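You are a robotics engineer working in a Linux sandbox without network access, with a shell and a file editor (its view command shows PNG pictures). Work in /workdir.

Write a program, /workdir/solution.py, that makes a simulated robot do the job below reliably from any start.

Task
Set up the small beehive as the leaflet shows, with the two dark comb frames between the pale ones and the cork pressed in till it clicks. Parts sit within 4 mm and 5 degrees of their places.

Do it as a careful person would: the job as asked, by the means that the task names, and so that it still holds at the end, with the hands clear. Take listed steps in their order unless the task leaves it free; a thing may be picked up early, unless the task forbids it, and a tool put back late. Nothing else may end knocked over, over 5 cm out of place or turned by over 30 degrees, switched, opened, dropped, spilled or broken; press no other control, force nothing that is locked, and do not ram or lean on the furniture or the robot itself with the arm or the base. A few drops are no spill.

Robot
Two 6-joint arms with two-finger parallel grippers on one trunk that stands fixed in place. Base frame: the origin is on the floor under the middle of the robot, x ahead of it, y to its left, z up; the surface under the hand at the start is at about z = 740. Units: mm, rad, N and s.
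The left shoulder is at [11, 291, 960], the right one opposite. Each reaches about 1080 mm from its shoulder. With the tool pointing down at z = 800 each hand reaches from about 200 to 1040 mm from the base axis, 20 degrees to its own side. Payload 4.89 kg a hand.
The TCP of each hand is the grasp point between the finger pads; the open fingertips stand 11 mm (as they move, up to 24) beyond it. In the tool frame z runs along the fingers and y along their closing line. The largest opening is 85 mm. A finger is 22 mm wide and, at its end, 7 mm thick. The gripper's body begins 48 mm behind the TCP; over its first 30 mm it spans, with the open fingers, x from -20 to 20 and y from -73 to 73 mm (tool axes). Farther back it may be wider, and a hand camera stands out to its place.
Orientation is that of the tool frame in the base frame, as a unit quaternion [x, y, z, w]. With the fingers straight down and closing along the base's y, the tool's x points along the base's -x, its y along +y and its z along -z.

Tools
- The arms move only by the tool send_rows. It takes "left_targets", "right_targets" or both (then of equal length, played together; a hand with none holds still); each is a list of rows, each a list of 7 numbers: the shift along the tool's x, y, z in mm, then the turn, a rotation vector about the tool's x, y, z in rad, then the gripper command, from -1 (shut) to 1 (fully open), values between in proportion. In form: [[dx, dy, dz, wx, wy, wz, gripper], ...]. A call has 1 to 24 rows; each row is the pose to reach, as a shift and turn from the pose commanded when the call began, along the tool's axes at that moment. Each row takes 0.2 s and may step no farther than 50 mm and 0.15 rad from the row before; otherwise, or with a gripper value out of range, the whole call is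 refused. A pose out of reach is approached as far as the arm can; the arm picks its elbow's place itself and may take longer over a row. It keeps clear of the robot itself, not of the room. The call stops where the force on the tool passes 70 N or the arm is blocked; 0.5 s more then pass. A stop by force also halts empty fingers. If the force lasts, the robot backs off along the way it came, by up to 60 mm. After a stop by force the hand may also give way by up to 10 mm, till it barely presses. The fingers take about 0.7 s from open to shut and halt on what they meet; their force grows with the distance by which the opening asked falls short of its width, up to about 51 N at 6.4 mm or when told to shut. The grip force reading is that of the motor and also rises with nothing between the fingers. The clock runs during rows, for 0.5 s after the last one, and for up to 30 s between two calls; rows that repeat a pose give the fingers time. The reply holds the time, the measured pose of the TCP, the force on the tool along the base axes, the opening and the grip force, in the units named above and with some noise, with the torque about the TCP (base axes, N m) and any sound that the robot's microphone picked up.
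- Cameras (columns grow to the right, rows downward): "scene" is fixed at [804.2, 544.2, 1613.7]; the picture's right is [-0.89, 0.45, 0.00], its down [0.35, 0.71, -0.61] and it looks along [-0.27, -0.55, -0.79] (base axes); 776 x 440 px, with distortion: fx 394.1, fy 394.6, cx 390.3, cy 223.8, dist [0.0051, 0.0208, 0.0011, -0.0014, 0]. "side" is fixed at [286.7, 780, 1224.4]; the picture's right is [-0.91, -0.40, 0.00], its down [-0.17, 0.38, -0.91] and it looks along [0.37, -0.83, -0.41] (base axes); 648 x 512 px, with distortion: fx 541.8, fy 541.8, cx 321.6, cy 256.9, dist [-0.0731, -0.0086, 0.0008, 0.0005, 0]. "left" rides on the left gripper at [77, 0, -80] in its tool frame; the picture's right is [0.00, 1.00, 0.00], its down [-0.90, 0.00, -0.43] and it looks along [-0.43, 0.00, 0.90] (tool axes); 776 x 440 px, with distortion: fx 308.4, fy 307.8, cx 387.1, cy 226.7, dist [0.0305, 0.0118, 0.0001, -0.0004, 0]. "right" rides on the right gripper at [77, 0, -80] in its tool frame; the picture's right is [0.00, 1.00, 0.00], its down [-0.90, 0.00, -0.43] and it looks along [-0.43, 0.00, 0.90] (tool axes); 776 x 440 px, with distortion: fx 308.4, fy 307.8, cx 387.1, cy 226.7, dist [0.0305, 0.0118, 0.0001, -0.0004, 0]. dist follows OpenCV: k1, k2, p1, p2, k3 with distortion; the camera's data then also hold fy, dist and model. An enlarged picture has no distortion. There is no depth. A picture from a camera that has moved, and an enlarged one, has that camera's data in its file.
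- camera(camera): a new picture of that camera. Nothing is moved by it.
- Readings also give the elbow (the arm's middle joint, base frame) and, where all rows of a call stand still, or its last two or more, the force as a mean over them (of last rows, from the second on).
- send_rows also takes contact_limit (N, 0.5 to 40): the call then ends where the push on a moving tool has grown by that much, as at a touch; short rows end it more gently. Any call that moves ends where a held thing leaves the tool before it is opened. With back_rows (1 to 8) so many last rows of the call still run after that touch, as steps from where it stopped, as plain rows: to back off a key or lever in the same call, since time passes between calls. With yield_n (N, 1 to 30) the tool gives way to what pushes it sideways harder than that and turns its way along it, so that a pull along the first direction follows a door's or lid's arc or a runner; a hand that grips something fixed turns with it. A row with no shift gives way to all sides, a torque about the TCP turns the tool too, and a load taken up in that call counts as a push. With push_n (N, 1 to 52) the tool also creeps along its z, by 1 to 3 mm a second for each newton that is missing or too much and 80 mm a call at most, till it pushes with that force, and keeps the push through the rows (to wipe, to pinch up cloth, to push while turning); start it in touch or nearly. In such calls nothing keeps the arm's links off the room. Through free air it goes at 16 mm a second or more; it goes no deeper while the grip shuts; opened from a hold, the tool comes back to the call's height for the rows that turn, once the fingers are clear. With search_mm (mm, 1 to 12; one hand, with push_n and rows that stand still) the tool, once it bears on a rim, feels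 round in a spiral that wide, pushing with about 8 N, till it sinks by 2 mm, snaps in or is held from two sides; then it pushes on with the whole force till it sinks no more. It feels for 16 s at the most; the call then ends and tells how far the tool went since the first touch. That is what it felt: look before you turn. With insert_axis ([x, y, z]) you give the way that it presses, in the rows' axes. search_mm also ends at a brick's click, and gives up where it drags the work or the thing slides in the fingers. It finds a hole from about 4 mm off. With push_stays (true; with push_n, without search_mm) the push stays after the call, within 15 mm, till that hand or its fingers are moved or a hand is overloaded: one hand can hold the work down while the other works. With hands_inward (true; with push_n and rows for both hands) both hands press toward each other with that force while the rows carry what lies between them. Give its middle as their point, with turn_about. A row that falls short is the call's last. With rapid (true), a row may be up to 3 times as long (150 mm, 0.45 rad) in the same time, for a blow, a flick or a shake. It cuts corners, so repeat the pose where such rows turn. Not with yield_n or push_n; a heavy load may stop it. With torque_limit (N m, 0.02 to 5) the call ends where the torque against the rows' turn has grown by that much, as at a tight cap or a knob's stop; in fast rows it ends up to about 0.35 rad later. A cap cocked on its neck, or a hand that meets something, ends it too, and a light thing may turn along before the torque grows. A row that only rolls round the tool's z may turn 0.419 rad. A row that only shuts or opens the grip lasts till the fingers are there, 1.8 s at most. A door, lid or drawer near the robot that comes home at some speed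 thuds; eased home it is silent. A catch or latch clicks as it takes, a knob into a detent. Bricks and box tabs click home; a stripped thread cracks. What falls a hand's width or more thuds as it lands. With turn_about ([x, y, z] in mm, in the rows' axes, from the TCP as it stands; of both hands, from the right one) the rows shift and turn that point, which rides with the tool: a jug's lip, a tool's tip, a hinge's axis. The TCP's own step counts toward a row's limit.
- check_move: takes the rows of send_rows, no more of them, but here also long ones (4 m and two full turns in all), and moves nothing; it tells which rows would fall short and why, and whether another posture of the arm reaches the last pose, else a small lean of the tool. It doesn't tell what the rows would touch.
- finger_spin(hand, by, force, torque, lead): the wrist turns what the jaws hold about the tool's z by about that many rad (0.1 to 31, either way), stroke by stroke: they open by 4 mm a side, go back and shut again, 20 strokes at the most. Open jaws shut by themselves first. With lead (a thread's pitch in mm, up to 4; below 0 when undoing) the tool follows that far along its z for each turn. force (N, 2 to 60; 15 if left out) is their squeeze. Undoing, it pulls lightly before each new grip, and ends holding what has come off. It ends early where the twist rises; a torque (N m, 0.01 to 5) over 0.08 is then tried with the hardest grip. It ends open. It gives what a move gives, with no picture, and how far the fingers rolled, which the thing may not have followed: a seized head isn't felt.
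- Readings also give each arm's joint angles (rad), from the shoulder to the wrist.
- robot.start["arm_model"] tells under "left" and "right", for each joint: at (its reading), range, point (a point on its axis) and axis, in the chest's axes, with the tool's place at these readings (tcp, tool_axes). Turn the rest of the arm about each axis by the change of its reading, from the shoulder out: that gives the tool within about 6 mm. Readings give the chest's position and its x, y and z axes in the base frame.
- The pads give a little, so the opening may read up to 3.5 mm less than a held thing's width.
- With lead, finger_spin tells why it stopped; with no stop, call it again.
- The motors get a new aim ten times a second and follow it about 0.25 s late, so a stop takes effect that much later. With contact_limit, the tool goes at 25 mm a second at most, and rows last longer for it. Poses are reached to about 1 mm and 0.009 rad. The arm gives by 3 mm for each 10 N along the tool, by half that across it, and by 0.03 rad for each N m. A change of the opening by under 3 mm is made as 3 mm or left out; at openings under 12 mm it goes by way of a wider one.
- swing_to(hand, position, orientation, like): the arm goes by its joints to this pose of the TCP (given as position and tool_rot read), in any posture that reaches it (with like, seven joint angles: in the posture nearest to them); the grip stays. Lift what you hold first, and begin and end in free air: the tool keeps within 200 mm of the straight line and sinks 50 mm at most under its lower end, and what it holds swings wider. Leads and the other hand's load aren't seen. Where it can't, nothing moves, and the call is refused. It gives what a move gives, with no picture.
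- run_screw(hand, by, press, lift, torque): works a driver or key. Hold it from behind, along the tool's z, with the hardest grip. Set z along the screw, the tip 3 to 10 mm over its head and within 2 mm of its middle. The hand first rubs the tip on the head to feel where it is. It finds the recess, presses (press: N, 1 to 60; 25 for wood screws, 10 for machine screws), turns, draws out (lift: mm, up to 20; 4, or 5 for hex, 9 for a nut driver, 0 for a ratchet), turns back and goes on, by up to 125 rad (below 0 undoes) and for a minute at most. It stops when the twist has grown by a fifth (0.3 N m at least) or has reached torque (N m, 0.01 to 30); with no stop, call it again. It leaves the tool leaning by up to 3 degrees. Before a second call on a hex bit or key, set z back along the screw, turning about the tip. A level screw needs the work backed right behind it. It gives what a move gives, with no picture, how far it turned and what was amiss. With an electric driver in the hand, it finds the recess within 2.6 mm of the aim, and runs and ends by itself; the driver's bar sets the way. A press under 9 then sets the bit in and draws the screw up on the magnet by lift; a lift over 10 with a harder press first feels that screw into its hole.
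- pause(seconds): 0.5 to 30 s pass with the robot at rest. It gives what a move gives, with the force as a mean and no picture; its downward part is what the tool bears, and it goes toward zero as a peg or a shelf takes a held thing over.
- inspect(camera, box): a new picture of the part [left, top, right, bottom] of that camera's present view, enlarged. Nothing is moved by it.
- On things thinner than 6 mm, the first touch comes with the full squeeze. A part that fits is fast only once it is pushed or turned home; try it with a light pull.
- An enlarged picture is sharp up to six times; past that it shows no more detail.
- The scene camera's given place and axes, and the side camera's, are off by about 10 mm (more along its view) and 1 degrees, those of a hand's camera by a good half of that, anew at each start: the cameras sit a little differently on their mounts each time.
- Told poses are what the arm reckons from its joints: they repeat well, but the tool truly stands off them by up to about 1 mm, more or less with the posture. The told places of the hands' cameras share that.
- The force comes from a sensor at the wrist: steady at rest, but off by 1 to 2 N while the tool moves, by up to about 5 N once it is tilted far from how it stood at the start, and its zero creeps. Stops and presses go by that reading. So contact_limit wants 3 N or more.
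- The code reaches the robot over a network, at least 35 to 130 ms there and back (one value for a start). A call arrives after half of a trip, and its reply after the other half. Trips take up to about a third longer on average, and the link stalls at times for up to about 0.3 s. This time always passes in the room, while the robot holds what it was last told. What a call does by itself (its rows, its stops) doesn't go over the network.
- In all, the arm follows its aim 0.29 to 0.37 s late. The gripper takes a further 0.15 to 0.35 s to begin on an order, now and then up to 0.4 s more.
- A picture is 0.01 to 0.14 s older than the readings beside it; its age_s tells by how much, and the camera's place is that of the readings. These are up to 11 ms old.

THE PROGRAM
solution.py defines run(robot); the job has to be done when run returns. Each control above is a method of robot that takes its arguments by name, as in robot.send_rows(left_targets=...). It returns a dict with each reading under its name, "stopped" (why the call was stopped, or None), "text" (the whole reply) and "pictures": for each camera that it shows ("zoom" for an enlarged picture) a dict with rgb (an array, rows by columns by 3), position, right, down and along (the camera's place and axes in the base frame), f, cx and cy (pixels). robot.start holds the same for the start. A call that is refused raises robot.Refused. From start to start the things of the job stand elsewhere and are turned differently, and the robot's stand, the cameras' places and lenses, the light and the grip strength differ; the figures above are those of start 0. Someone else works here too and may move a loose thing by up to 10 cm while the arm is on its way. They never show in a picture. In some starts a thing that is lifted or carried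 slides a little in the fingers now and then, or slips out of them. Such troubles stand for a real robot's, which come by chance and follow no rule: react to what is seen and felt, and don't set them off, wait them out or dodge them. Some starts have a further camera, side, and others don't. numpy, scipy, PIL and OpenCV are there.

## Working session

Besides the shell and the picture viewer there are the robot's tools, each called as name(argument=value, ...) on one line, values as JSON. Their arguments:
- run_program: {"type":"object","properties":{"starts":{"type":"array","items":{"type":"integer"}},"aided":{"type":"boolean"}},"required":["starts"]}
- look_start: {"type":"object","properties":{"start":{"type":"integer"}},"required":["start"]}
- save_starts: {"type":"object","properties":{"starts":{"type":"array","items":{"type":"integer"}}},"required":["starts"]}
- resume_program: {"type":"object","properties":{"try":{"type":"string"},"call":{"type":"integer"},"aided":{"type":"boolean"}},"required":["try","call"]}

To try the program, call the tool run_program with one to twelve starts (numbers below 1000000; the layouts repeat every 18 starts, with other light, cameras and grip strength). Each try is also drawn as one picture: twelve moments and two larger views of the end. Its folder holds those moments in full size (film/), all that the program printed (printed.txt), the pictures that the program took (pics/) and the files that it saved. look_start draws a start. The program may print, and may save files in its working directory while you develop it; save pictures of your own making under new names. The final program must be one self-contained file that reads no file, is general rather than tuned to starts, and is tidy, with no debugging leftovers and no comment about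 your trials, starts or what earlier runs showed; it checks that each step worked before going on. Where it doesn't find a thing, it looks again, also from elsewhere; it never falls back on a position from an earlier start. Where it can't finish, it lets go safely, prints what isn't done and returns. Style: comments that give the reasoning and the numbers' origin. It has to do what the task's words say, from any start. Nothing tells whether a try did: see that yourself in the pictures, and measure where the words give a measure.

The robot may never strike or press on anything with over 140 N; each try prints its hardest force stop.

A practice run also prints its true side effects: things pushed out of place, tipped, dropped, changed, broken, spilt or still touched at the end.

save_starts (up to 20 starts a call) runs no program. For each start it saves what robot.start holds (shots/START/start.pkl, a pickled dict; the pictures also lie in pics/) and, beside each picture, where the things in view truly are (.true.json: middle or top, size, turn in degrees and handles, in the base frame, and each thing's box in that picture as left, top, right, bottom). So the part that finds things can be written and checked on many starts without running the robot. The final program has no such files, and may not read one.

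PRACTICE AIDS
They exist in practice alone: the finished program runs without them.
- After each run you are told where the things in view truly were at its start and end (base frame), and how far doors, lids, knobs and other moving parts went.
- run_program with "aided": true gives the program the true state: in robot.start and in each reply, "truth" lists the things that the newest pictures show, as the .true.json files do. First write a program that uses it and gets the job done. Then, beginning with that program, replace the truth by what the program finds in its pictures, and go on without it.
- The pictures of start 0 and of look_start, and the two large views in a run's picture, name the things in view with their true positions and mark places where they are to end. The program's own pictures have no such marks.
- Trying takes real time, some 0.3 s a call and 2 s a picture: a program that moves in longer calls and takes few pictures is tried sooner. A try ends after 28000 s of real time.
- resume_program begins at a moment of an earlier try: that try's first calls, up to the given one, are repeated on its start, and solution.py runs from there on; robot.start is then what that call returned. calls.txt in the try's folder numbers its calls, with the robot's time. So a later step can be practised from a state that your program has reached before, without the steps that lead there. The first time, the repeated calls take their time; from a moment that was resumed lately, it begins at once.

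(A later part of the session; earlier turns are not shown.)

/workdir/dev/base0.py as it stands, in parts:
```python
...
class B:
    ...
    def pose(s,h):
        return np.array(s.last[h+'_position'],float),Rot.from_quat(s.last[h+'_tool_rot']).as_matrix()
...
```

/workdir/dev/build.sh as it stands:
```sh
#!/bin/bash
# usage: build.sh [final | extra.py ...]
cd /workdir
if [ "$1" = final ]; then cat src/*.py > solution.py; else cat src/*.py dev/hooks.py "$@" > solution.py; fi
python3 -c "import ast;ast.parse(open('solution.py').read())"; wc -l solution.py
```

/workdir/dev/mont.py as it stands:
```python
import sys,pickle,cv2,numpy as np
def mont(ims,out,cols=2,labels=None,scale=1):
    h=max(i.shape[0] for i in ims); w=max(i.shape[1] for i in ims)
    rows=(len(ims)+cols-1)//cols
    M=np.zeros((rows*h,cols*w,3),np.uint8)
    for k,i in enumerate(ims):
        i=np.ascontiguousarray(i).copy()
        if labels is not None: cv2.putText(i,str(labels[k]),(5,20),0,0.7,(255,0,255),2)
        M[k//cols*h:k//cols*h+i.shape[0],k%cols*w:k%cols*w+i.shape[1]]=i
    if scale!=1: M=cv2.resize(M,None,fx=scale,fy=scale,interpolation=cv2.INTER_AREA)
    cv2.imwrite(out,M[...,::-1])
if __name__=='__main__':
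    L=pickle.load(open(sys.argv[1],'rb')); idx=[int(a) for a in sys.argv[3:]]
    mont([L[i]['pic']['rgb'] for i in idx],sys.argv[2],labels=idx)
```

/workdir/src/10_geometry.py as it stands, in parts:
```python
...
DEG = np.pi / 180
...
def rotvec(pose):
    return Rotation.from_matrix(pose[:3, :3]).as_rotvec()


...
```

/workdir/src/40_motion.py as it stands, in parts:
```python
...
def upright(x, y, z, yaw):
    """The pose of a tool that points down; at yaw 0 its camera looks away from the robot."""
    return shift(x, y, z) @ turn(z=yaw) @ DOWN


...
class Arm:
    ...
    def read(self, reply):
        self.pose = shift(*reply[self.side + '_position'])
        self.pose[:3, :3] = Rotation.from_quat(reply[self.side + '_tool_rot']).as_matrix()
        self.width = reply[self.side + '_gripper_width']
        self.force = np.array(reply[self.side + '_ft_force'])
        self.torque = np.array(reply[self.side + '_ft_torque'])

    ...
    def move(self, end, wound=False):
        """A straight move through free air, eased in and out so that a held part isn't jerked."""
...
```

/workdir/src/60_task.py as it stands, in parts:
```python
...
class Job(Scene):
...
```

```bash
cd /workdir; cat runs/005_start8/printed.txt | cut -c1-220 | head -150; cat > dev/vm.py <<'EOF'
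import sys,cv2
sys.path.insert(0,'/workdir/dev')
from mont import mont
import glob
d=glob.glob(f'/workdir/runs/{int(sys.argv[1]):03d}_*')[0]; idx=[int(a) for a in sys.argv[2:]]
mont([cv2.imread(f'{d}/v{i:03d}.jpg')[...,::-1] for i in idx],'/workdir/pics/a.png',labels=idx)
EOF
python3 dev/vm.py 5 8 9 10 13 19 22
```

```text
[0 t0] go left (450.0,430.0,1150.0 h160.0 t-169.1,61.6)
[0 t0] go right (450.0,-430.0,1150.0 h-160.0 t169.1,61.6)
     search hive box v0 q0.82 n143 c0.54 (668.3,-26.0,735.5 h-94.8 t0.2,-0.2) mid [655.08 -25.08 797.4 ]
[3 t5] calibrate left v0
[3 t5] go left (718.1,-30.1,1054.0 h-4.8 t179.4,-15.0)
[6 t13] go left (672.5,23.9,1054.0 h85.2 t15.0,179.4)
[8 t17] go left (618.5,-21.8,1054.0 h175.2 t-179.4,15.0)
     v1 BOX q1.00 n201 c1.00 moved 11.9mm 0.3deg (677.1,-19.5,735.3 h-94.9 t-0.3,0.2)
     v2 BOX q1.00 n190 c1.00 moved 7.6mm 0.6deg (671.9,-21.2,735.3 h-94.8 t-0.3,-0.5)
     v3 BOX q0.95 n229 c0.95 moved 6.8mm 0.2deg (672.6,-26.7,734.7 h-94.9 t0.2,-0.0)
     v1 BOX q0.77 n187 c0.77 moved 11.9mm 0.3deg (677.1,-19.4,735.3 h85.1 t-0.3,0.2)
     v2 BOX q1.00 n190 c1.00 moved 7.7mm 0.6deg (671.9,-21.2,735.3 h85.2 t-0.3,-0.5)
     v3 BOX q0.97 n194 c0.97 moved 7.1mm 0.3deg (672.8,-26.6,734.6 h85.1 t0.3,-0.1)
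     v0 BOX q0.84 n145 c0.55 moved 6.7mm 0.9deg (668.4,-25.3,736.0 h-94.7 t0.8,-0.3)
   mount [ 4.58  4.73 -3.41] [ 0.14 -0.04 -0.49] box (674.9,-23.1,740.0 h-94.5 t-0.0,0.0)
[10 t21] go right (450.0,-430.0,1150.0 h-160.0 t169.1,61.6)
[10 t21] go left (450.0,430.0,1150.0 h160.0 t-169.1,61.6)
     search hive box v4 q0.88 n174 c0.66 (668.9,-26.4,735.5 h-93.8 t-0.1,0.2) mid [656.18 -25.45 797.57]
[12 t25] calibrate right v4
[12 t25] go right (718.8,-29.7,1054.0 h-3.8 t-179.6,12.0)
[14 t31] go right (665.6,-76.3,1054.0 h-93.8 t-12.0,-179.6)
[16 t35] go right (619.0,-23.1,1054.0 h176.2 t-179.6,12.0)
     v5 BOX q1.00 n201 c1.00 moved 12.0mm 0.6deg (679.7,-21.3,739.4 h-94.1 t0.0,-0.5)
     v6 BOX q0.99 n188 c0.99 moved 8.4mm 0.6deg (677.1,-27.9,739.2 h-94.1 t-0.5,-0.2)
     v7 BOX q0.98 n235 c0.98 moved 2.3mm 0.5deg (670.8,-25.6,739.0 h-94.1 t-0.3,0.3)
     v5 BOX q0.77 n187 c0.77 moved 12.0mm 0.6deg (679.7,-21.3,739.4 h85.9 t0.0,-0.5)
     v6 BOX q0.99 n188 c0.99 moved 8.4mm 0.6deg (677.1,-27.9,739.2 h85.9 t-0.5,-0.2)
     v7 BOX q0.97 n194 c0.97 moved 2.5mm 0.5deg (671.0,-25.5,739.0 h85.8 t-0.3,0.2)
     v4 BOX q0.87 n172 c0.66 moved 9.7mm 0.5deg (668.8,-26.4,735.3 h-93.8 t-0.2,0.4)
   mount [1.39 1.22 0.73] [-0.43  0.1   0.45] box (675.2,-23.4,740.0 h-94.5 t-0.0,-0.1)
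     search roof v0 q0.92 n238 c0.91 (565.4,286.3,743.7 h90.8 t0.1,-0.5) mid [565.04 286.18 789.71]
     search roof v1 q0.75 n166 c0.59 (567.2,282.8,742.6 h90.9 t-0.1,0.3) mid [567.45 282.89 788.59]
     search roof v3 q0.80 n134 c0.47 (566.6,283.2,742.0 h90.8 t-0.1,-0.3) mid [566.32 283.32 787.98]
     search roof v4 q0.81 n157 c0.56 (565.3,281.4,742.6 h90.8 t0.2,-0.2) mid [565.18 281.25 788.57]
     search roof v5 q0.78 n181 c0.64 (567.6,282.6,741.2 h90.8 t-0.1,0.1) mid [567.72 282.76 787.23]
     search roof v6 q0.87 n172 c0.61 (566.8,283.9,741.4 h90.7 t0.2,0.0) mid [566.8  283.71 787.38]
     search feeder v0 q0.94 n163 c0.94 (789.3,178.0,731.2 h16.6 t-0.2,-0.5) mid [788.91 178.2  781.2 ]
     search feeder v1 q0.92 n164 c0.92 (777.9,191.3,731.8 h16.7 t0.2,0.0) mid [777.91 191.19 781.82]
     search feeder v3 q0.87 n126 c0.73 (784.3,191.9,732.9 h17.3 t0.5,-0.2) mid [784.12 191.52 782.9 ]
     search feeder v5 q0.93 n167 c0.93 (778.5,190.5,732.4 h16.7 t0.2,-0.3) mid [778.23 190.38 782.35]
     search feeder v6 q0.94 n133 c0.76 (781.4,193.8,733.0 h16.7 t0.2,-0.0) mid [781.37 193.6  783.02]
     search feeder v7 q0.93 n126 c0.73 (782.8,189.3,736.6 h17.0 t0.5,-0.7) mid [782.24 188.84 786.63]
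     search leaflet v0 q0.90 n44 c0.68 (857.8,281.6,751.5 h-81.8 t-0.4,0.0) mid [872.87 283.85 771.4 ]
     search leaflet v2 q0.91 n43 c0.67 (421.1,-81.2,739.8 h-90.1 t-0.1,-1.8) mid [435.68 -81.16 760.17]
     search leaflet v3 q0.90 n37 c0.57 (861.2,278.6,747.7 h-81.7 t0.3,-0.1) mid [876.28 280.73 767.57]
     search leaflet v6 q0.97 n35 c0.54 (841.2,431.0,746.5 h-82.0 t-0.1,0.1) mid [856.32 433.15 766.31]
     search leaflet v7 q0.88 n38 c0.58 (861.6,278.7,747.4 h-81.8 t0.1,-0.1) mid [876.6  280.86 767.29]
     search first dark frame v0 q0.87 n48 c0.87 (399.2,255.1,751.4 h0.2 t0.0,0.0) mid [399.21 255.09 797.42]
     search first dark frame v1 q0.98 n54 c0.98 (709.9,-265.8,751.4 h90.3 t-0.4,-0.1) mid [ 709.83 -265.49  797.35]
     search first dark frame v2 q0.98 n61 c0.98 (708.7,-263.5,754.8 h89.8 t-0.2,0.0) mid [ 708.68 -263.33  800.77]
     search first dark frame v3 q1.00 n41 c0.75 (711.0,-366.5,749.5 h89.4 t0.2,0.1) mid [ 711.09 -366.65  795.49]
     search first dark frame v4 q1.00 n55 c1.00 (706.6,-267.6,755.7 h89.8 t0.1,-0.0) mid [ 706.59 -267.67  801.69]
     search first dark frame v5 q0.80 n44 c0.80 (710.3,-265.3,752.5 h90.0 t0.0,0.0) mid [ 710.3  -265.34  798.52]
     search first dark frame v7 q1.00 n40 c0.73 (712.9,-369.2,748.1 h89.6 t0.3,0.1) mid [ 713.   -369.44  794.08]
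     search second dark frame v0 q0.87 n48 c0.87 (399.2,255.1,751.4 h0.2 t0.0,0.0) mid [399.21 255.09 797.42]
     search second dark frame v1 q0.95 n37 c0.67 (709.4,-366.1,750.5 h90.3 t0.1,0.0) mid [ 709.41 -366.14  796.51]
     search second dark frame v2 q0.95 n59 c0.95 (709.2,-365.5,753.1 h89.5 t0.0,-0.0) mid [ 709.19 -365.55  799.15]
     search second dark frame v3 q1.00 n41 c0.75 (711.0,-366.5,749.5 h89.4 t0.2,0.1) mid [ 711.09 -366.65  795.49]
     search second dark frame v4 q0.98 n54 c0.98 (708.2,-366.2,753.5 h89.3 t-0.0,-0.1) mid [ 708.15 -366.21  799.47]
     search second dark frame v5 q0.78 n29 c0.53 (709.2,-367.6,750.9 h90.1 t0.1,0.0) mid [ 709.18 -367.61  796.88]
     search second dark frame v7 q1.00 n40 c0.73 (712.9,-369.2,748.1 h89.6 t0.3,0.1) mid [ 713.   -369.44  794.08]
     search first pale frame v1 q0.98 n54 c0.98 (710.3,-314.2,753.8 h90.5 t-0.6,-0.2) mid [ 710.13 -313.73  799.77]
     search first pale frame v2 q0.97 n60 c0.97 (706.8,-189.6,776.4 h90.1 t0.4,-0.1) mid [ 706.71 -189.87  822.44]
     search first pale frame v3 q1.00 n40 c0.73 (704.4,-307.6,759.0 h89.8 t-0.3,-0.1) mid [ 704.27 -307.34  805.04]
     search first pale frame v4 q1.00 n55 c1.00 (704.6,-317.6,757.4 h90.1 t0.2,0.2) mid [ 704.82 -317.73  803.39]
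     search first pale frame v5 q0.96 n53 c0.96 (710.2,-210.7,758.8 h89.9 t0.4,0.2) mid [ 710.32 -211.02  804.82]
     search first pale frame v7 q1.00 n39 c0.71 (706.7,-310.3,756.7 h90.0 t-0.0,-0.1) mid [ 706.65 -310.3   802.73]
     search second pale frame v1 q0.93 n51 c0.93 (710.2,-210.8,759.0 h90.2 t-0.0,-0.0) mid [ 710.21 -210.81  804.98]
     search second pale frame v2 q0.97 n60 c0.97 (706.8,-189.6,776.4 h90.1 t0.4,-0.1) mid [ 706.71 -189.87  822.44]
     search second pale frame v4 q0.84 n46 c0.84 (711.8,-397.3,751.8 h97.5 t-0.0,0.2) mid [ 712.   -397.31  797.82]
     search second pale frame v5 q0.96 n53 c0.96 (710.2,-210.7,758.8 h89.9 t0.4,0.2) mid [ 710.32 -211.02  804.82]
     search second pale frame v7 q1.00 n26 c0.47 (706.7,-211.9,756.7 h89.8 t0.1,-0.0) mid [ 706.72 -211.94  802.68]
     search crown board v1 q0.77 n108 c0.53 (526.9,-319.0,734.7 h81.0 t-0.3,0.6) mid [ 527.06 -318.89  746.72]
     search crown board v2 q0.89 n162 c0.79 (533.4,-312.3,743.0 h82.0 t-0.5,-0.0) mid [ 533.4  -312.18  754.98]
     search crown board v4 q1.00 n155 c0.76 (532.2,-315.2,741.2 h81.7 t-0.0,-0.4) mid [ 532.12 -315.23  753.18]
     search gate v0 q1.00 n127 c1.00 (601.6,561.8,751.5 h50.8 t47.4,57.5) mid [636.73 533.16 752.62]
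     search stand v0 q1.00 n80 c1.00 (745.2,311.9,747.6 h0.0 t-0.1,-0.4) mid [745.1  311.9  765.06]
[18 t39] go left (450.0,430.0,1150.0 h160.0 t-169.1,61.6)
[18 t39] go right (450.0,-430.0,1150.0 h-160.0 t169.1,61.6)
[20 t72] go right (450.0,-430.0,1150.0 h-160.0 t169.1,61.6)
[21 t72] go left (520.0,150.0,1150.0 h-165.0 t-173.9,-46.6)
[23 t77] go right (520.0,-150.0,1150.0 h165.0 t173.9,-46.6)
[23 t77] go left (450.0,430.0,1150.0 h160.0 t-169.1,61.6)
[26 t83] go left (640.0,520.0,1150.0 h105.0 t46.6,-173.9)
[26 t83] go right (450.0,-430.0,1150.0 h-160.0 t169.1,61.6)
     search cork v12 q1.00 n48 c1.00 (790.4,520.6,741.8 h13.9 t-0.2,-0.2) mid [790.38 520.64 754.3 ]
[29 t89] fetch first pale frame
[29 t89] approach right first pale frame (-0.0,0.0,108.2 h90.0 t0.0,-180.0) 22
[29 t89] go right (705.6,-318.4,975.6 h-179.9 t-179.8,-0.2)
[29 t89] go left (450.0,430.0,1150.0 h160.0 t-169.1,61.6)
     v13 PALE_FRAME q0.97 n100 c0.97 moved 4.8mm 0.1deg (708.7,-315.2,756.5 h89.9 t0.2,0.2)
     v14 PALE_FRAME q1.00 n103 c1.00 moved 4.0mm 0.1deg (708.7,-315.0,752.5 h89.9 t0.2,0.3)
     #37 right {'contact_limit': 6} rows 8 asked [ 0.02 -0.5  28.78] at [709.3, -315.2, 860.6] F [-0.1, 0.8, 0.3] T [-0.12, -0.01, 0.01] w 40.0   
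[37 t103] close_on right first pale frame 22
     v15 PALE_FRAME q0.94 n88 c0.85 moved 1.3mm 0.4deg (709.6,-315.5,877.4 h90.0 t0.0,-0.1)
     grasp [ -0.63  -0.62 107.94] axis tilt [0.42 0.21] width 22.1  vs seat [-367.62  -57.2   115.19] [-0.02 -0.05  4.51]
[40 t107] put_in right
[40 t107] go right (681.3,55.7,1009.9 h176.0 t-179.4,12.7)
     v16 PALE_FRAME q0.93 n88 c0.85 moved 0.8mm 0.4deg (682.9,55.0,899.9 h85.7 t-0.5,-0.3)
     grasp [ -1.09  -0.49 108.53] axis tilt [0.77 0.2 ] width 22.1  vs seat [ -0.31  -1.72 137.9 ] [-0.27  0.42  0.14]
     v16 BOX q1.00 n107 c0.50 moved 0.6mm 0.1deg (675.1,-23.2,739.4 h-94.5 t-0.0,-0.1)
[42 t110] line_up right 110.0
     v17 PALE_FRAME q0.94 n89 c0.86 moved 0.4mm 0.2deg (681.3,56.2,871.8 h85.2 t0.3,-0.2)
     grasp [ -0.91  -0.61 108.19] axis tilt [0.59 0.29] width 22.1  vs seat [  0.59  -0.2  110.42] [-0.09 -0.29 -0.32]
     v17 BOX q1.00 n93 c0.44 moved 0.2mm 0.1deg (675.3,-23.1,739.4 h-94.5 t-0.0,-0.2)
     v18 PALE_FRAME q0.89 n90 c0.87 moved 0.3mm 0.1deg (680.4,55.5,872.0 h85.7 t-0.2,0.1)
     grasp [ -0.75  -0.49 107.97] axis tilt [0.61 0.32] width 22.1  vs seat [ -0.25   0.49 110.69] [0.3 0.2 0.2]
     v18 BOX q1.00 n97 c0.46 moved 0.2mm 0.0deg (675.1,-23.1,739.5 h-94.5 t-0.1,-0.2)
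     v19 PALE_FRAME q0.93 n87 c0.84 moved 0.6mm 0.1deg (681.0,55.7,870.7 h85.7 t0.0,-0.2)
     grasp [ -0.73  -1.   108.3 ] axis tilt [0.59 0.39] width 22.1  vs seat [ -0.08  -0.28 109.23] [ 0.01 -0.12  0.21]
     v19 BOX q1.00 n90 c0.42 moved 0.3mm 0.0deg (675.1,-23.4,739.4 h-94.5 t-0.1,-0.2)
     #49 right {'contact_limit': 5} rows 24 asked [-0.55 -0.62 78.  ] at [680.4, 55.9, 900.7] F [-0.4, 0.5, -0.3] T [-0.06, -0.06, 0.01] w 22.1   
     #50 right {'contact_limit': 5} rows 5 asked [-0.67  0.01  6.1 ] at [681.4, 55.4, 894.9] F [-0.2, 0.9, 0.1] T [-0.12, -0.03, 0.01] w 22.1   
[50 t123] line_up right 25.0
     v20 PALE_FRAME q0.91 n86 c0.83 moved 0.5mm 0.2deg (679.9,55.4,786.6 h85.8 t-0.3,0.3)
     grasp [ -0.38  -1.05 107.91] axis tilt [0.39 0.41] width 22.1  vs seat [-0.18  1.15 25.3 ] [0.52 0.24 0.25]
     v20 BOX q0.90 n119 c0.57 moved 0.2mm 0.1deg (674.9,-23.2,739.4 h-94.4 t0.0,-0.2)
     v21 PALE_FRAME q0.93 n88 c0.85 moved 0.2mm 0.1deg (680.6,56.4,786.4 h85.8 t0.1,-0.0)
     grasp [ -0.35  -0.82 107.95] axis tilt [0.36 0.45] width 22.1  vs seat [ 0.83  0.36 25.04] [ 0.19 -0.08  0.22]
     v21 BOX q0.92 n122 c0.58 moved 0.3mm 0.1deg (675.0,-23.0,739.4 h-94.4 t0.0,-0.1)
     v22 PALE_FRAME q0.93 n88 c0.85 moved 0.4mm 0.0deg (681.8,54.9,786.4 h85.3 t-0.3,-0.4)
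     grasp [ -0.74  -0.97 108.08] axis tilt [0.39 0.48] width 22.1  vs seat [-0.81 -0.87 25.  ] [-0.27  0.28 -0.25]
     v22 BOX q0.92 n121 c0.58 moved 0.3mm 0.0deg (675.0,-23.2,739.5 h-94.4 t0.0,-0.2)
     #57 right {'contact_limit': 5} rows 10 asked [ 0.35 -0.   13.94] at [681.4, 55.4, 880.8] F [-0.2, 0.7, -0.1] T [-0.11, -0.02, 0.01] w 22.1   
     v23 BOX q0.99 n92 c0.43 moved 0.2mm 0.1deg (675.2,-23.2,739.4 h-94.5 t0.0,-0.2)
     v23 PALE_FRAME q0.96 n99 c0.96 moved 2.3mm 1.4deg (679.2,56.2,761.9 h85.8 t0.3,1.1)
first pale frame (np.float64(2.2910225942656974), np.float64(0.023974453977712876))
[60 t135] fetch second pale frame
Traceback (most recent call last):
  File "solution.py", line 1241, in run
    try: (dev_run if 'dev_run' in globals() else _run)(_Spy(robot))
         ~~~~~~~~~~~~~~~~~~~~~~~~~~~~~~~~~~~~~~~~~~~~~^^^^^^^^^^^^^
  File "solution.py", line 1144, in run
    job.put_in(job.fetch(part))
               ~~~~~~~~~^^^^^^
  File "solution.py", line 1236, in g
    def g(self,*a,**k): _save(self); return f(self,*a,**k)
                                            ~^^^^^^^^^^^^^
  File "solution.py", line 1187, in g
    try: r=f(self,*a,**k)
           ~^^^^^^^^^^^^^
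  File "solution.py", line 1078, in fetch
    arm, grip, part.seat = self.plan(part)
                           ~~~~~~~~~^^^^^^
  File "solution.py", line 1056, in plan
    raise Setback(f'no arm can take the {part.name} where it is')
<run_path>.Setback: no arm can take the second pale frame where it is
END calls 60 pics 24 sim 134.7 real 276 cpu 49
```

View /workdir/pics/a.png

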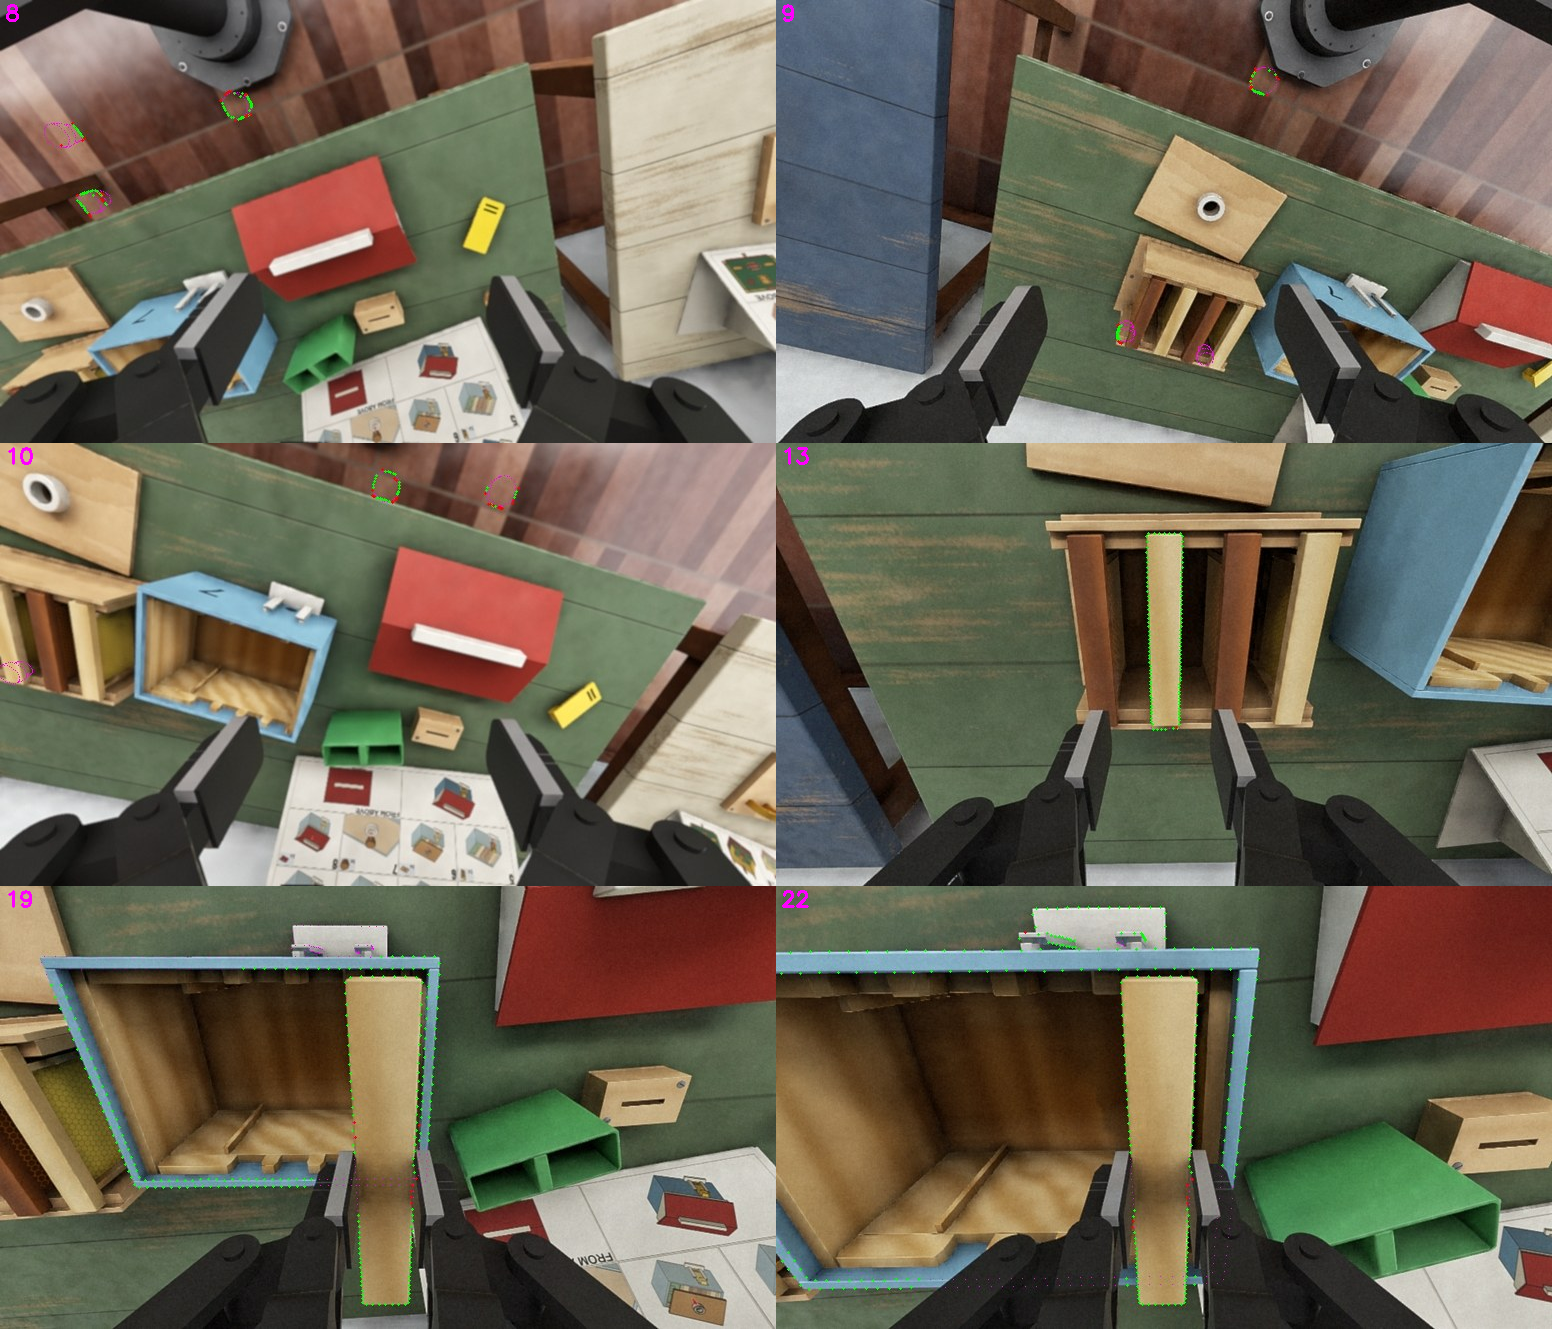

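```bash
cd /workdir; cat > /tmp/exp.py <<'EOF'
def dev_run(robot):
    J=Job(robot); a=J.arms[0]
    a.move(upright(600,200,1000,0.3))
    T0=a.pose.copy(); cmd=np.zeros(6)
    def go(tag,d,n=1,rest=0,**k):
        d=np.array(d,float); cmd[:]+=d
        rows=[[*map(float,d*i/n),1.] for i in range(1,n+1)]+[[*map(float,d),1.]]*rest
        r=robot.send_rows(left_targets=rows,**k); a.read(r); e=inv(T0)@a.pose
        print(tag,cmd[:3],'err',e[:3,3]-cmd[:3],(rotvec(e)-cmd[3:])/DEG,r['left_joint angles'],r['time'])
    for i in range(3): go('zero',[0]*6)
    for i in range(8): go('+x',[.3,0,0,0,0,0])
    for i in range(8): go('-x',[-.3,0,0,0,0,0])
    for i in range(6): go('+y',[0,.3,0,0,0,0])
    for i in range(4): go('-y',[0,-1,0,0,0,0],3,2)
    for i in range(3): go('zero',[0]*6,1,5)
    for i in range(5): go('+z',[0,0,3,0,0,0],2)
    for i in range(3): go('+z',[0,0,10,0,0,0],7,contact_limit=5)
    for i in range(3): go('-z',[0,0,-10,0,0,0],2)
    for i in range(3): go('+z',[0,0,10,0,0,0],7,contact_limit=5)
    r=robot.pause(seconds=3); a.read(r); e=inv(T0)@a.pose; print('pause',e[:3,3]-cmd[:3]); print(r['text'])
EOF
dev/build.sh /tmp/exp.py
```

```text
1264 solution.py
```

run_program(starts=[8])

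```text
start 8: the program ran to its end; ended at 61 s after 48 calls; force stops 0; side effects: none; picture: runs/006_start8/film.png
truly, at the start (base frame, mm): hive box middle [662.0, -22.0, 802.0], turned -94.0 degrees; foundation frame middle [710.0, -215.0, 798.0], turned -90.0 degrees; comb frame middle [710.0, -265.0, 798.0], turned -90.0 degrees; comb frame middle [710.0, -365.0, 798.0], turned -90.0 degrees; foundation frame middle [710.0, -315.0, 798.0], turned -90.0 degrees; syrup feeder middle [778.0, 186.0, 790.0], turned 17.0 degrees; entrance gate middle [641.0, 534.0, 744.0], turned 51.0 degrees; crown board middle [533.0, -314.0, 752.0], turned -98.0 degrees; hive roof middle [567.0, 285.0, 786.0], turned -89.0 degrees; cork middle [791.0, 521.0, 753.0], turned 77.0 degrees; leaflet middle [959.0, 294.0, 873.0], turned -82.0 degrees
truly, at the end (base frame, mm): hive box middle [662.0, -22.0, 802.0], turned -94.0 degrees; foundation frame middle [710.0, -215.0, 798.0], turned -90.0 degrees; comb frame middle [710.0, -265.0, 798.0], turned -90.0 degrees; comb frame middle [710.0, -365.0, 798.0], turned -90.0 degrees; foundation frame middle [710.0, -315.0, 798.0], turned -90.0 degrees; syrup feeder middle [778.0, 186.0, 790.0], turned 17.0 degrees; entrance gate middle [641.0, 534.0, 744.0], turned 51.0 degrees; crown board middle [533.0, -314.0, 752.0], turned -98.0 degrees; hive roof middle [567.0, 285.0, 786.0], turned -89.0 degrees; cork middle [791.0, 521.0, 753.0], turned 77.0 degrees; leaflet middle [959.0, 294.0, 873.0], turned -82.0 degrees
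0, 1.714, 1.97, 1.569, 0.457] 43.7
     #40 left {'contact_limit': 5} rows 7 asked [ 0.  0. 10.] at [600.6, 198.0, 965.0] F [-0.9, -0.2, 0.6] T [0.03, -0.12, 0.01] w 85.2   
+z [-0.  -2.2 35. ] err [-0.88  0.06 -0.6 ] [0.11 0.02 0.  ] [0.157, 0.269, 0.0, 1.73, 1.997, 1.569, 0.457] 45.8
     #41 left {'contact_limit': 5} rows 7 asked [ 0.  0. 10.] at [600.5, 197.9, 954.7] F [-0.7, -0.5, 0.5] T [0.07, -0.11, 0.0] w 85.2   
+z [-0.  -2.2 45. ] err [-0.77 -0.01 -0.3 ] [-0.02  0.11  0.  ] [0.157, 0.279, 0.0, 1.745, 2.021, 1.569, 0.457] 47.8
-z [-0.  -2.2 35. ] err [-1.    0.12 -0.5 ] [0.11 0.02 0.  ] [0.157, 0.269, 0.0, 1.731, 1.997, 1.569, 0.457] 48.9
-z [-0.  -2.2 25. ] err [-0.95  0.03 -0.2 ] [0.11 0.02 0.  ] [0.157, 0.258, 0.0, 1.716, 1.972, 1.569, 0.457] 50.0
-z [-0.  -2.2 15. ] err [-0.9  -0.06 -0.3 ] [ 0. -0. -0.] [0.157, 0.25, 0.0, 1.7, 1.948, 1.569, 0.457] 51.1
     #45 left {'contact_limit': 5} rows 7 asked [ 0.  0. 10.] at [600.6, 197.6, 974.9] F [-0.3, -0.6, 0.3] T [0.1, -0.05, -0.01] w 85.2   
+z [-0.  -2.2 25. ] err [-0.74 -0.32 -0.5 ] [-0.02  0.11  0.  ] [0.157, 0.258, 0.0, 1.714, 1.97, 1.569, 0.457] 53.1
     #46 left {'contact_limit': 5} rows 7 asked [ 0.  0. 10.] at [600.6, 198.0, 964.9] F [-0.3, -0.7, 0.0] T [0.1, -0.05, 0.0] w 85.2   
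+z [-0.  -2.2 35. ] err [-0.88  0.06 -0.5 ] [0.11 0.02 0.  ] [0.157, 0.269, 0.0, 1.731, 1.997, 1.569, 0.457] 55.2
     #47 left {'contact_limit': 5} rows 7 asked [ 0.  0. 10.] at [600.3, 197.8, 955.1] F [-0.5, -0.8, 0.0] T [0.13, -0.07, 0.01] w 85.2   
+z [-0.  -2.2 45. ] err [-0.55 -0.05 -0.7 ] [-0.02  0.11  0.  ] [0.157, 0.278, 0.0, 1.745, 2.021, 1.569, 0.457] 57.3
pause [-0.55 -0.05 -0.8 ]
time: 60.9
left_position: [600.3, 197.8, 955.2]
left_tool_rot: [-0.149, 0.989, 0.0, -0.002]
left_ft_force: [-0.5, -0.9, 0.1]
left_mean force: [-0.4, -0.76, 0.16]
left_ft_torque: [0.14, -0.08, 0.01]
left_gripper_width: 85.2
left_grasp_force: 0.0
left_joint angles: [0.157, 0.278, 0.0, 1.745, 2.021, 1.569, 0.457]
left_elbow: [173.9, 395.0, 1369.1]
right_position: [689.6, -303.8, 1054.7]
right_tool_rot: [0.0, 1.0, -0.002, 0.0]
right_ft_force: [-0.2, 0.3, 0.4]
right_mean force: [-0.13, 0.54, 0.18]
right_ft_torque: [-0.04, -0.03, 0.0]
right_gripper_width: 85.2
right_grasp_force: 0.0
right_joint angles: [-0.028, 0.335, 0.0, 1.401, 1.737, 1.574, -0.028]
right_elbow: [200.0, -417.0, 1361.0]
chest position: [-0.0, -0.2, 960.0]
chest axes: [[1.0, 0.0, 0.0], [0.0, 1.0, 0.0], [0.0, 0.0, 1.0]]
END calls 48 pics 0 sim 60.9 real 88 cpu 1
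```

```bash
cd /workdir; cat runs/006*/printed.txt | grep -v '#'| cut -c1-200
```

```text
zero [0. 0. 0.] err [-0.12  0.07 -0.1 ] [ 0. -0. -0.] [0.154, 0.234, 0.0, 1.681, 1.911, 1.569, 0.454] 2.8
zero [0. 0. 0.] err [-0.12  0.07 -0.1 ] [-0.02  0.11  0.  ] [0.154, 0.234, 0.0, 1.681, 1.911, 1.569, 0.454] 3.6
zero [0. 0. 0.] err [-0.12  0.07 -0.1 ] [-0.02  0.11  0.  ] [0.154, 0.234, 0.0, 1.681, 1.911, 1.569, 0.454] 4.5
+x [0.3 0.  0. ] err [-0.42  0.07 -0.1 ] [-0.02  0.11  0.  ] [0.154, 0.234, 0.0, 1.681, 1.911, 1.569, 0.454] 5.4
+x [0.6 0.  0. ] err [-0.72  0.07 -0.1 ] [-0.02  0.11  0.  ] [0.154, 0.234, 0.0, 1.681, 1.911, 1.569, 0.454] 6.3
+x [0.9 0.  0. ] err [-1.02  0.07 -0.1 ] [-0.02  0.11  0.  ] [0.154, 0.234, 0.0, 1.681, 1.911, 1.569, 0.454] 7.2
+x [1.2 0.  0. ] err [-0.48 -0.3   0.  ] [-0.02  0.11  0.  ] [0.155, 0.232, 0.0, 1.681, 1.911, 1.569, 0.454] 8.1
+x [1.5 0.  0. ] err [-0.87 -0.33  0.  ] [-0.02  0.11  0.  ] [0.155, 0.232, 0.0, 1.681, 1.911, 1.569, 0.454] 8.9
+x [1.8 0.  0. ] err [-0.77  0.74 -0.2 ] [0.11 0.02 0.  ] [0.155, 0.23, 0.0, 1.684, 1.913, 1.569, 0.454] 9.8
+x [2.1 0.  0. ] err [-1.04  0.64 -0.2 ] [-0.02  0.11  0.  ] [0.155, 0.23, 0.0, 1.684, 1.913, 1.569, 0.454] 10.7
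+x [2.4 0.  0. ] err [-0.56  0.15  0.  ] [-0.02  0.11  0.  ] [0.157, 0.229, 0.0, 1.686, 1.913, 1.569, 0.456] 11.6
-x [2.1 0.  0. ] err [-0.36  0.12  0.  ] [-0.02  0.11  0.  ] [0.155, 0.229, 0.0, 1.686, 1.913, 1.569, 0.456] 12.5
-x [1.8 0.  0. ] err [-0.93  0.58 -0.2 ] [-0.02  0.11  0.  ] [0.155, 0.23, 0.0, 1.684, 1.913, 1.569, 0.454] 13.3
-x [1.5 0.  0. ] err [-0.6   0.49 -0.2 ] [-0.02  0.11  0.  ] [0.155, 0.23, 0.0, 1.684, 1.913, 1.569, 0.454] 14.2
-x [1.2 0.  0. ] err [-0.3   0.49 -0.2 ] [-0.02  0.11  0.  ] [0.155, 0.23, 0.0, 1.684, 1.913, 1.569, 0.454] 15.1
-x [0.9 0.  0. ] err [-1.05  0.16 -0.1 ] [-0.02  0.11  0.  ] [0.154, 0.234, 0.0, 1.681, 1.911, 1.569, 0.454] 16.0
-x [0.6 0.  0. ] err [-0.75  0.16 -0.  ] [-0.02  0.11  0.  ] [0.154, 0.234, 0.0, 1.681, 1.911, 1.569, 0.454] 16.9
-x [0.3 0.  0. ] err [-0.45  0.16 -0.  ] [ 0. -0. -0.] [0.154, 0.234, 0.0, 1.681, 1.911, 1.569, 0.454] 17.7
-x [-0.  0.  0.] err [-0.15  0.16 -0.  ] [-0.02  0.11  0.  ] [0.154, 0.234, 0.0, 1.681, 1.911, 1.569, 0.454] 18.6
+y [-0.   0.3  0. ] err [-0.15 -0.14 -0.  ] [-0.02  0.11  0.  ] [0.154, 0.234, 0.0, 1.681, 1.911, 1.569, 0.454] 19.5
+y [-0.   0.6  0. ] err [-1.18  0.19 -0.4 ] [0.11 0.02 0.  ] [0.154, 0.234, 0.0, 1.679, 1.911, 1.569, 0.452] 20.4
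+y [-0.   0.9  0. ] err [-1.15 -0.21 -0.3 ] [-0.02  0.11  0.  ] [0.154, 0.234, 0.0, 1.679, 1.911, 1.569, 0.452] 21.2
+y [-0.   1.2  0. ] err [-1.01  0.37 -0.1 ] [ 0. -0. -0.] [0.152, 0.232, 0.0, 1.682, 1.911, 1.569, 0.45] 22.1
+y [-0.   1.5  0. ] err [-0.98 -0.02 -0.1 ] [-0.02  0.11  0.  ] [0.152, 0.232, 0.0, 1.682, 1.911, 1.569, 0.45] 23.0
+y [-0.   1.8  0. ] err [-0.98 -0.32 -0.1 ] [-0.02  0.11  0.  ] [0.152, 0.232, 0.0, 1.682, 1.911, 1.569, 0.45] 23.9
-y [-0.   0.8  0. ] err [-0.98  0.68 -0.1 ] [-0.02  0.11  0.  ] [0.152, 0.232, 0.0, 1.682, 1.911, 1.569, 0.45] 25.6
-y [-0.  -0.2  0. ] err [-0.51  0.15  0.1 ] [-0.02  0.11  0.  ] [0.154, 0.234, 0.0, 1.679, 1.911, 1.569, 0.454] 27.2
-y [-0.  -1.2  0. ] err [-1.06  0.24 -0.3 ] [-0.02  0.11  0.  ] [0.155, 0.236, 0.0, 1.677, 1.911, 1.569, 0.454] 28.9
-y [-0.  -2.2  0. ] err [-0.46 -0.04 -0.3 ] [-0.02  0.11  0.  ] [0.157, 0.237, 0.0, 1.676, 1.909, 1.569, 0.457] 30.6
zero [-0.  -2.2  0. ] err [-0.46 -0.04 -0.3 ] [-0.02  0.11  0.  ] [0.157, 0.237, 0.0, 1.676, 1.909, 1.569, 0.457] 32.5
zero [-0.  -2.2  0. ] err [-0.46 -0.04 -0.3 ] [-0.02  0.11  0.  ] [0.157, 0.237, 0.0, 1.676, 1.909, 1.569, 0.457] 34.3
zero [-0.  -2.2  0. ] err [-0.46 -0.04 -0.3 ] [ 0. -0. -0.] [0.157, 0.237, 0.0, 1.676, 1.909, 1.569, 0.457] 36.2
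+z [-0.  -2.2  3. ] err [-0.25 -0.07 -0.2 ] [-0.02  0.11  0.  ] [0.157, 0.239, 0.0, 1.681, 1.918, 1.569, 0.457] 37.3
+z [-0.  -2.2  6. ] err [-0.54 -0.16 -0.  ] [-0.02  0.11  0.  ] [0.159, 0.241, 0.0, 1.686, 1.925, 1.569, 0.457] 38.4
+z [-0.  -2.2  9. ] err [-0.48 -0.04 -1.  ] [-0.02  0.11  0.  ] [0.159, 0.243, 0.0, 1.689, 1.93, 1.569, 0.457] 39.4
+z [-0.  -2.2 12. ] err [-0.36 -0.1  -0.9 ] [-0.02  0.11  0.  ] [0.159, 0.246, 0.0, 1.695, 1.939, 1.569, 0.457] 40.5
+z [-0.  -2.2 15. ] err [-0.64  0.12 -0.9 ] [-0.02  0.11  0.  ] [0.157, 0.25, 0.0, 1.7, 1.946, 1.569, 0.457] 41.6
+z [-0.  -2.2 25. ] err [-0.8  -0.13 -0.8 ] [-0.02  0.11  0.  ] [0.159, 0.258, 0.0, 1.714, 1.97, 1.569, 0.457] 43.7
+z [-0.  -2.2 35. ] err [-0.88  0.06 -0.6 ] [0.11 0.02 0.  ] [0.157, 0.269, 0.0, 1.73, 1.997, 1.569, 0.457] 45.8
+z [-0.  -2.2 45. ] err [-0.77 -0.01 -0.3 ] [-0.02  0.11  0.  ] [0.157, 0.279, 0.0, 1.745, 2.021, 1.569, 0.457] 47.8
-z [-0.  -2.2 35. ] err [-1.    0.12 -0.5 ] [0.11 0.02 0.  ] [0.157, 0.269, 0.0, 1.731, 1.997, 1.569, 0.457] 48.9
-z [-0.  -2.2 25. ] err [-0.95  0.03 -0.2 ] [0.11 0.02 0.  ] [0.157, 0.258, 0.0, 1.716, 1.972, 1.569, 0.457] 50.0
-z [-0.  -2.2 15. ] err [-0.9  -0.06 -0.3 ] [ 0. -0. -0.] [0.157, 0.25, 0.0, 1.7, 1.948, 1.569, 0.457] 51.1
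+z [-0.  -2.2 25. ] err [-0.74 -0.32 -0.5 ] [-0.02  0.11  0.  ] [0.157, 0.258, 0.0, 1.714, 1.97, 1.569, 0.457] 53.1
+z [-0.  -2.2 35. ] err [-0.88  0.06 -0.5 ] [0.11 0.02 0.  ] [0.157, 0.269, 0.0, 1.731, 1.997, 1.569, 0.457] 55.2
+z [-0.  -2.2 45. ] err [-0.55 -0.05 -0.7 ] [-0.02  0.11  0.  ] [0.157, 0.278, 0.0, 1.745, 2.021, 1.569, 0.457] 57.3
pause [-0.55 -0.05 -0.8 ]
time: 60.9
left_position: [600.3, 197.8, 955.2]
left_tool_rot: [-0.149, 0.989, 0.0, -0.002]
left_ft_force: [-0.5, -0.9, 0.1]
left_mean force: [-0.4, -0.76, 0.16]
left_ft_torque: [0.14, -0.08, 0.01]
left_gripper_width: 85.2
left_grasp_force: 0.0
left_joint angles: [0.157, 0.278, 0.0, 1.745, 2.021, 1.569, 0.457]
left_elbow: [173.9, 395.0, 1369.1]
right_position: [689.6, -303.8, 1054.7]
right_tool_rot: [0.0, 1.0, -0.002, 0.0]
right_ft_force: [-0.2, 0.3, 0.4]
right_mean force: [-0.13, 0.54, 0.18]
right_ft_torque: [-0.04, -0.03, 0.0]
right_gripper_width: 85.2
right_grasp_force: 0.0
right_joint angles: [-0.028, 0.335, 0.0, 1.401, 1.737, 1.574, -0.028]
right_elbow: [200.0, -417.0, 1361.0]
chest position: [-0.0, -0.2, 960.0]
chest axes: [[1.0, 0.0, 0.0], [0.0, 1.0, 0.0], [0.0, 0.0, 1.0]]
END calls 48 pics 0 sim 60.9 real 88 cpu 1
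```

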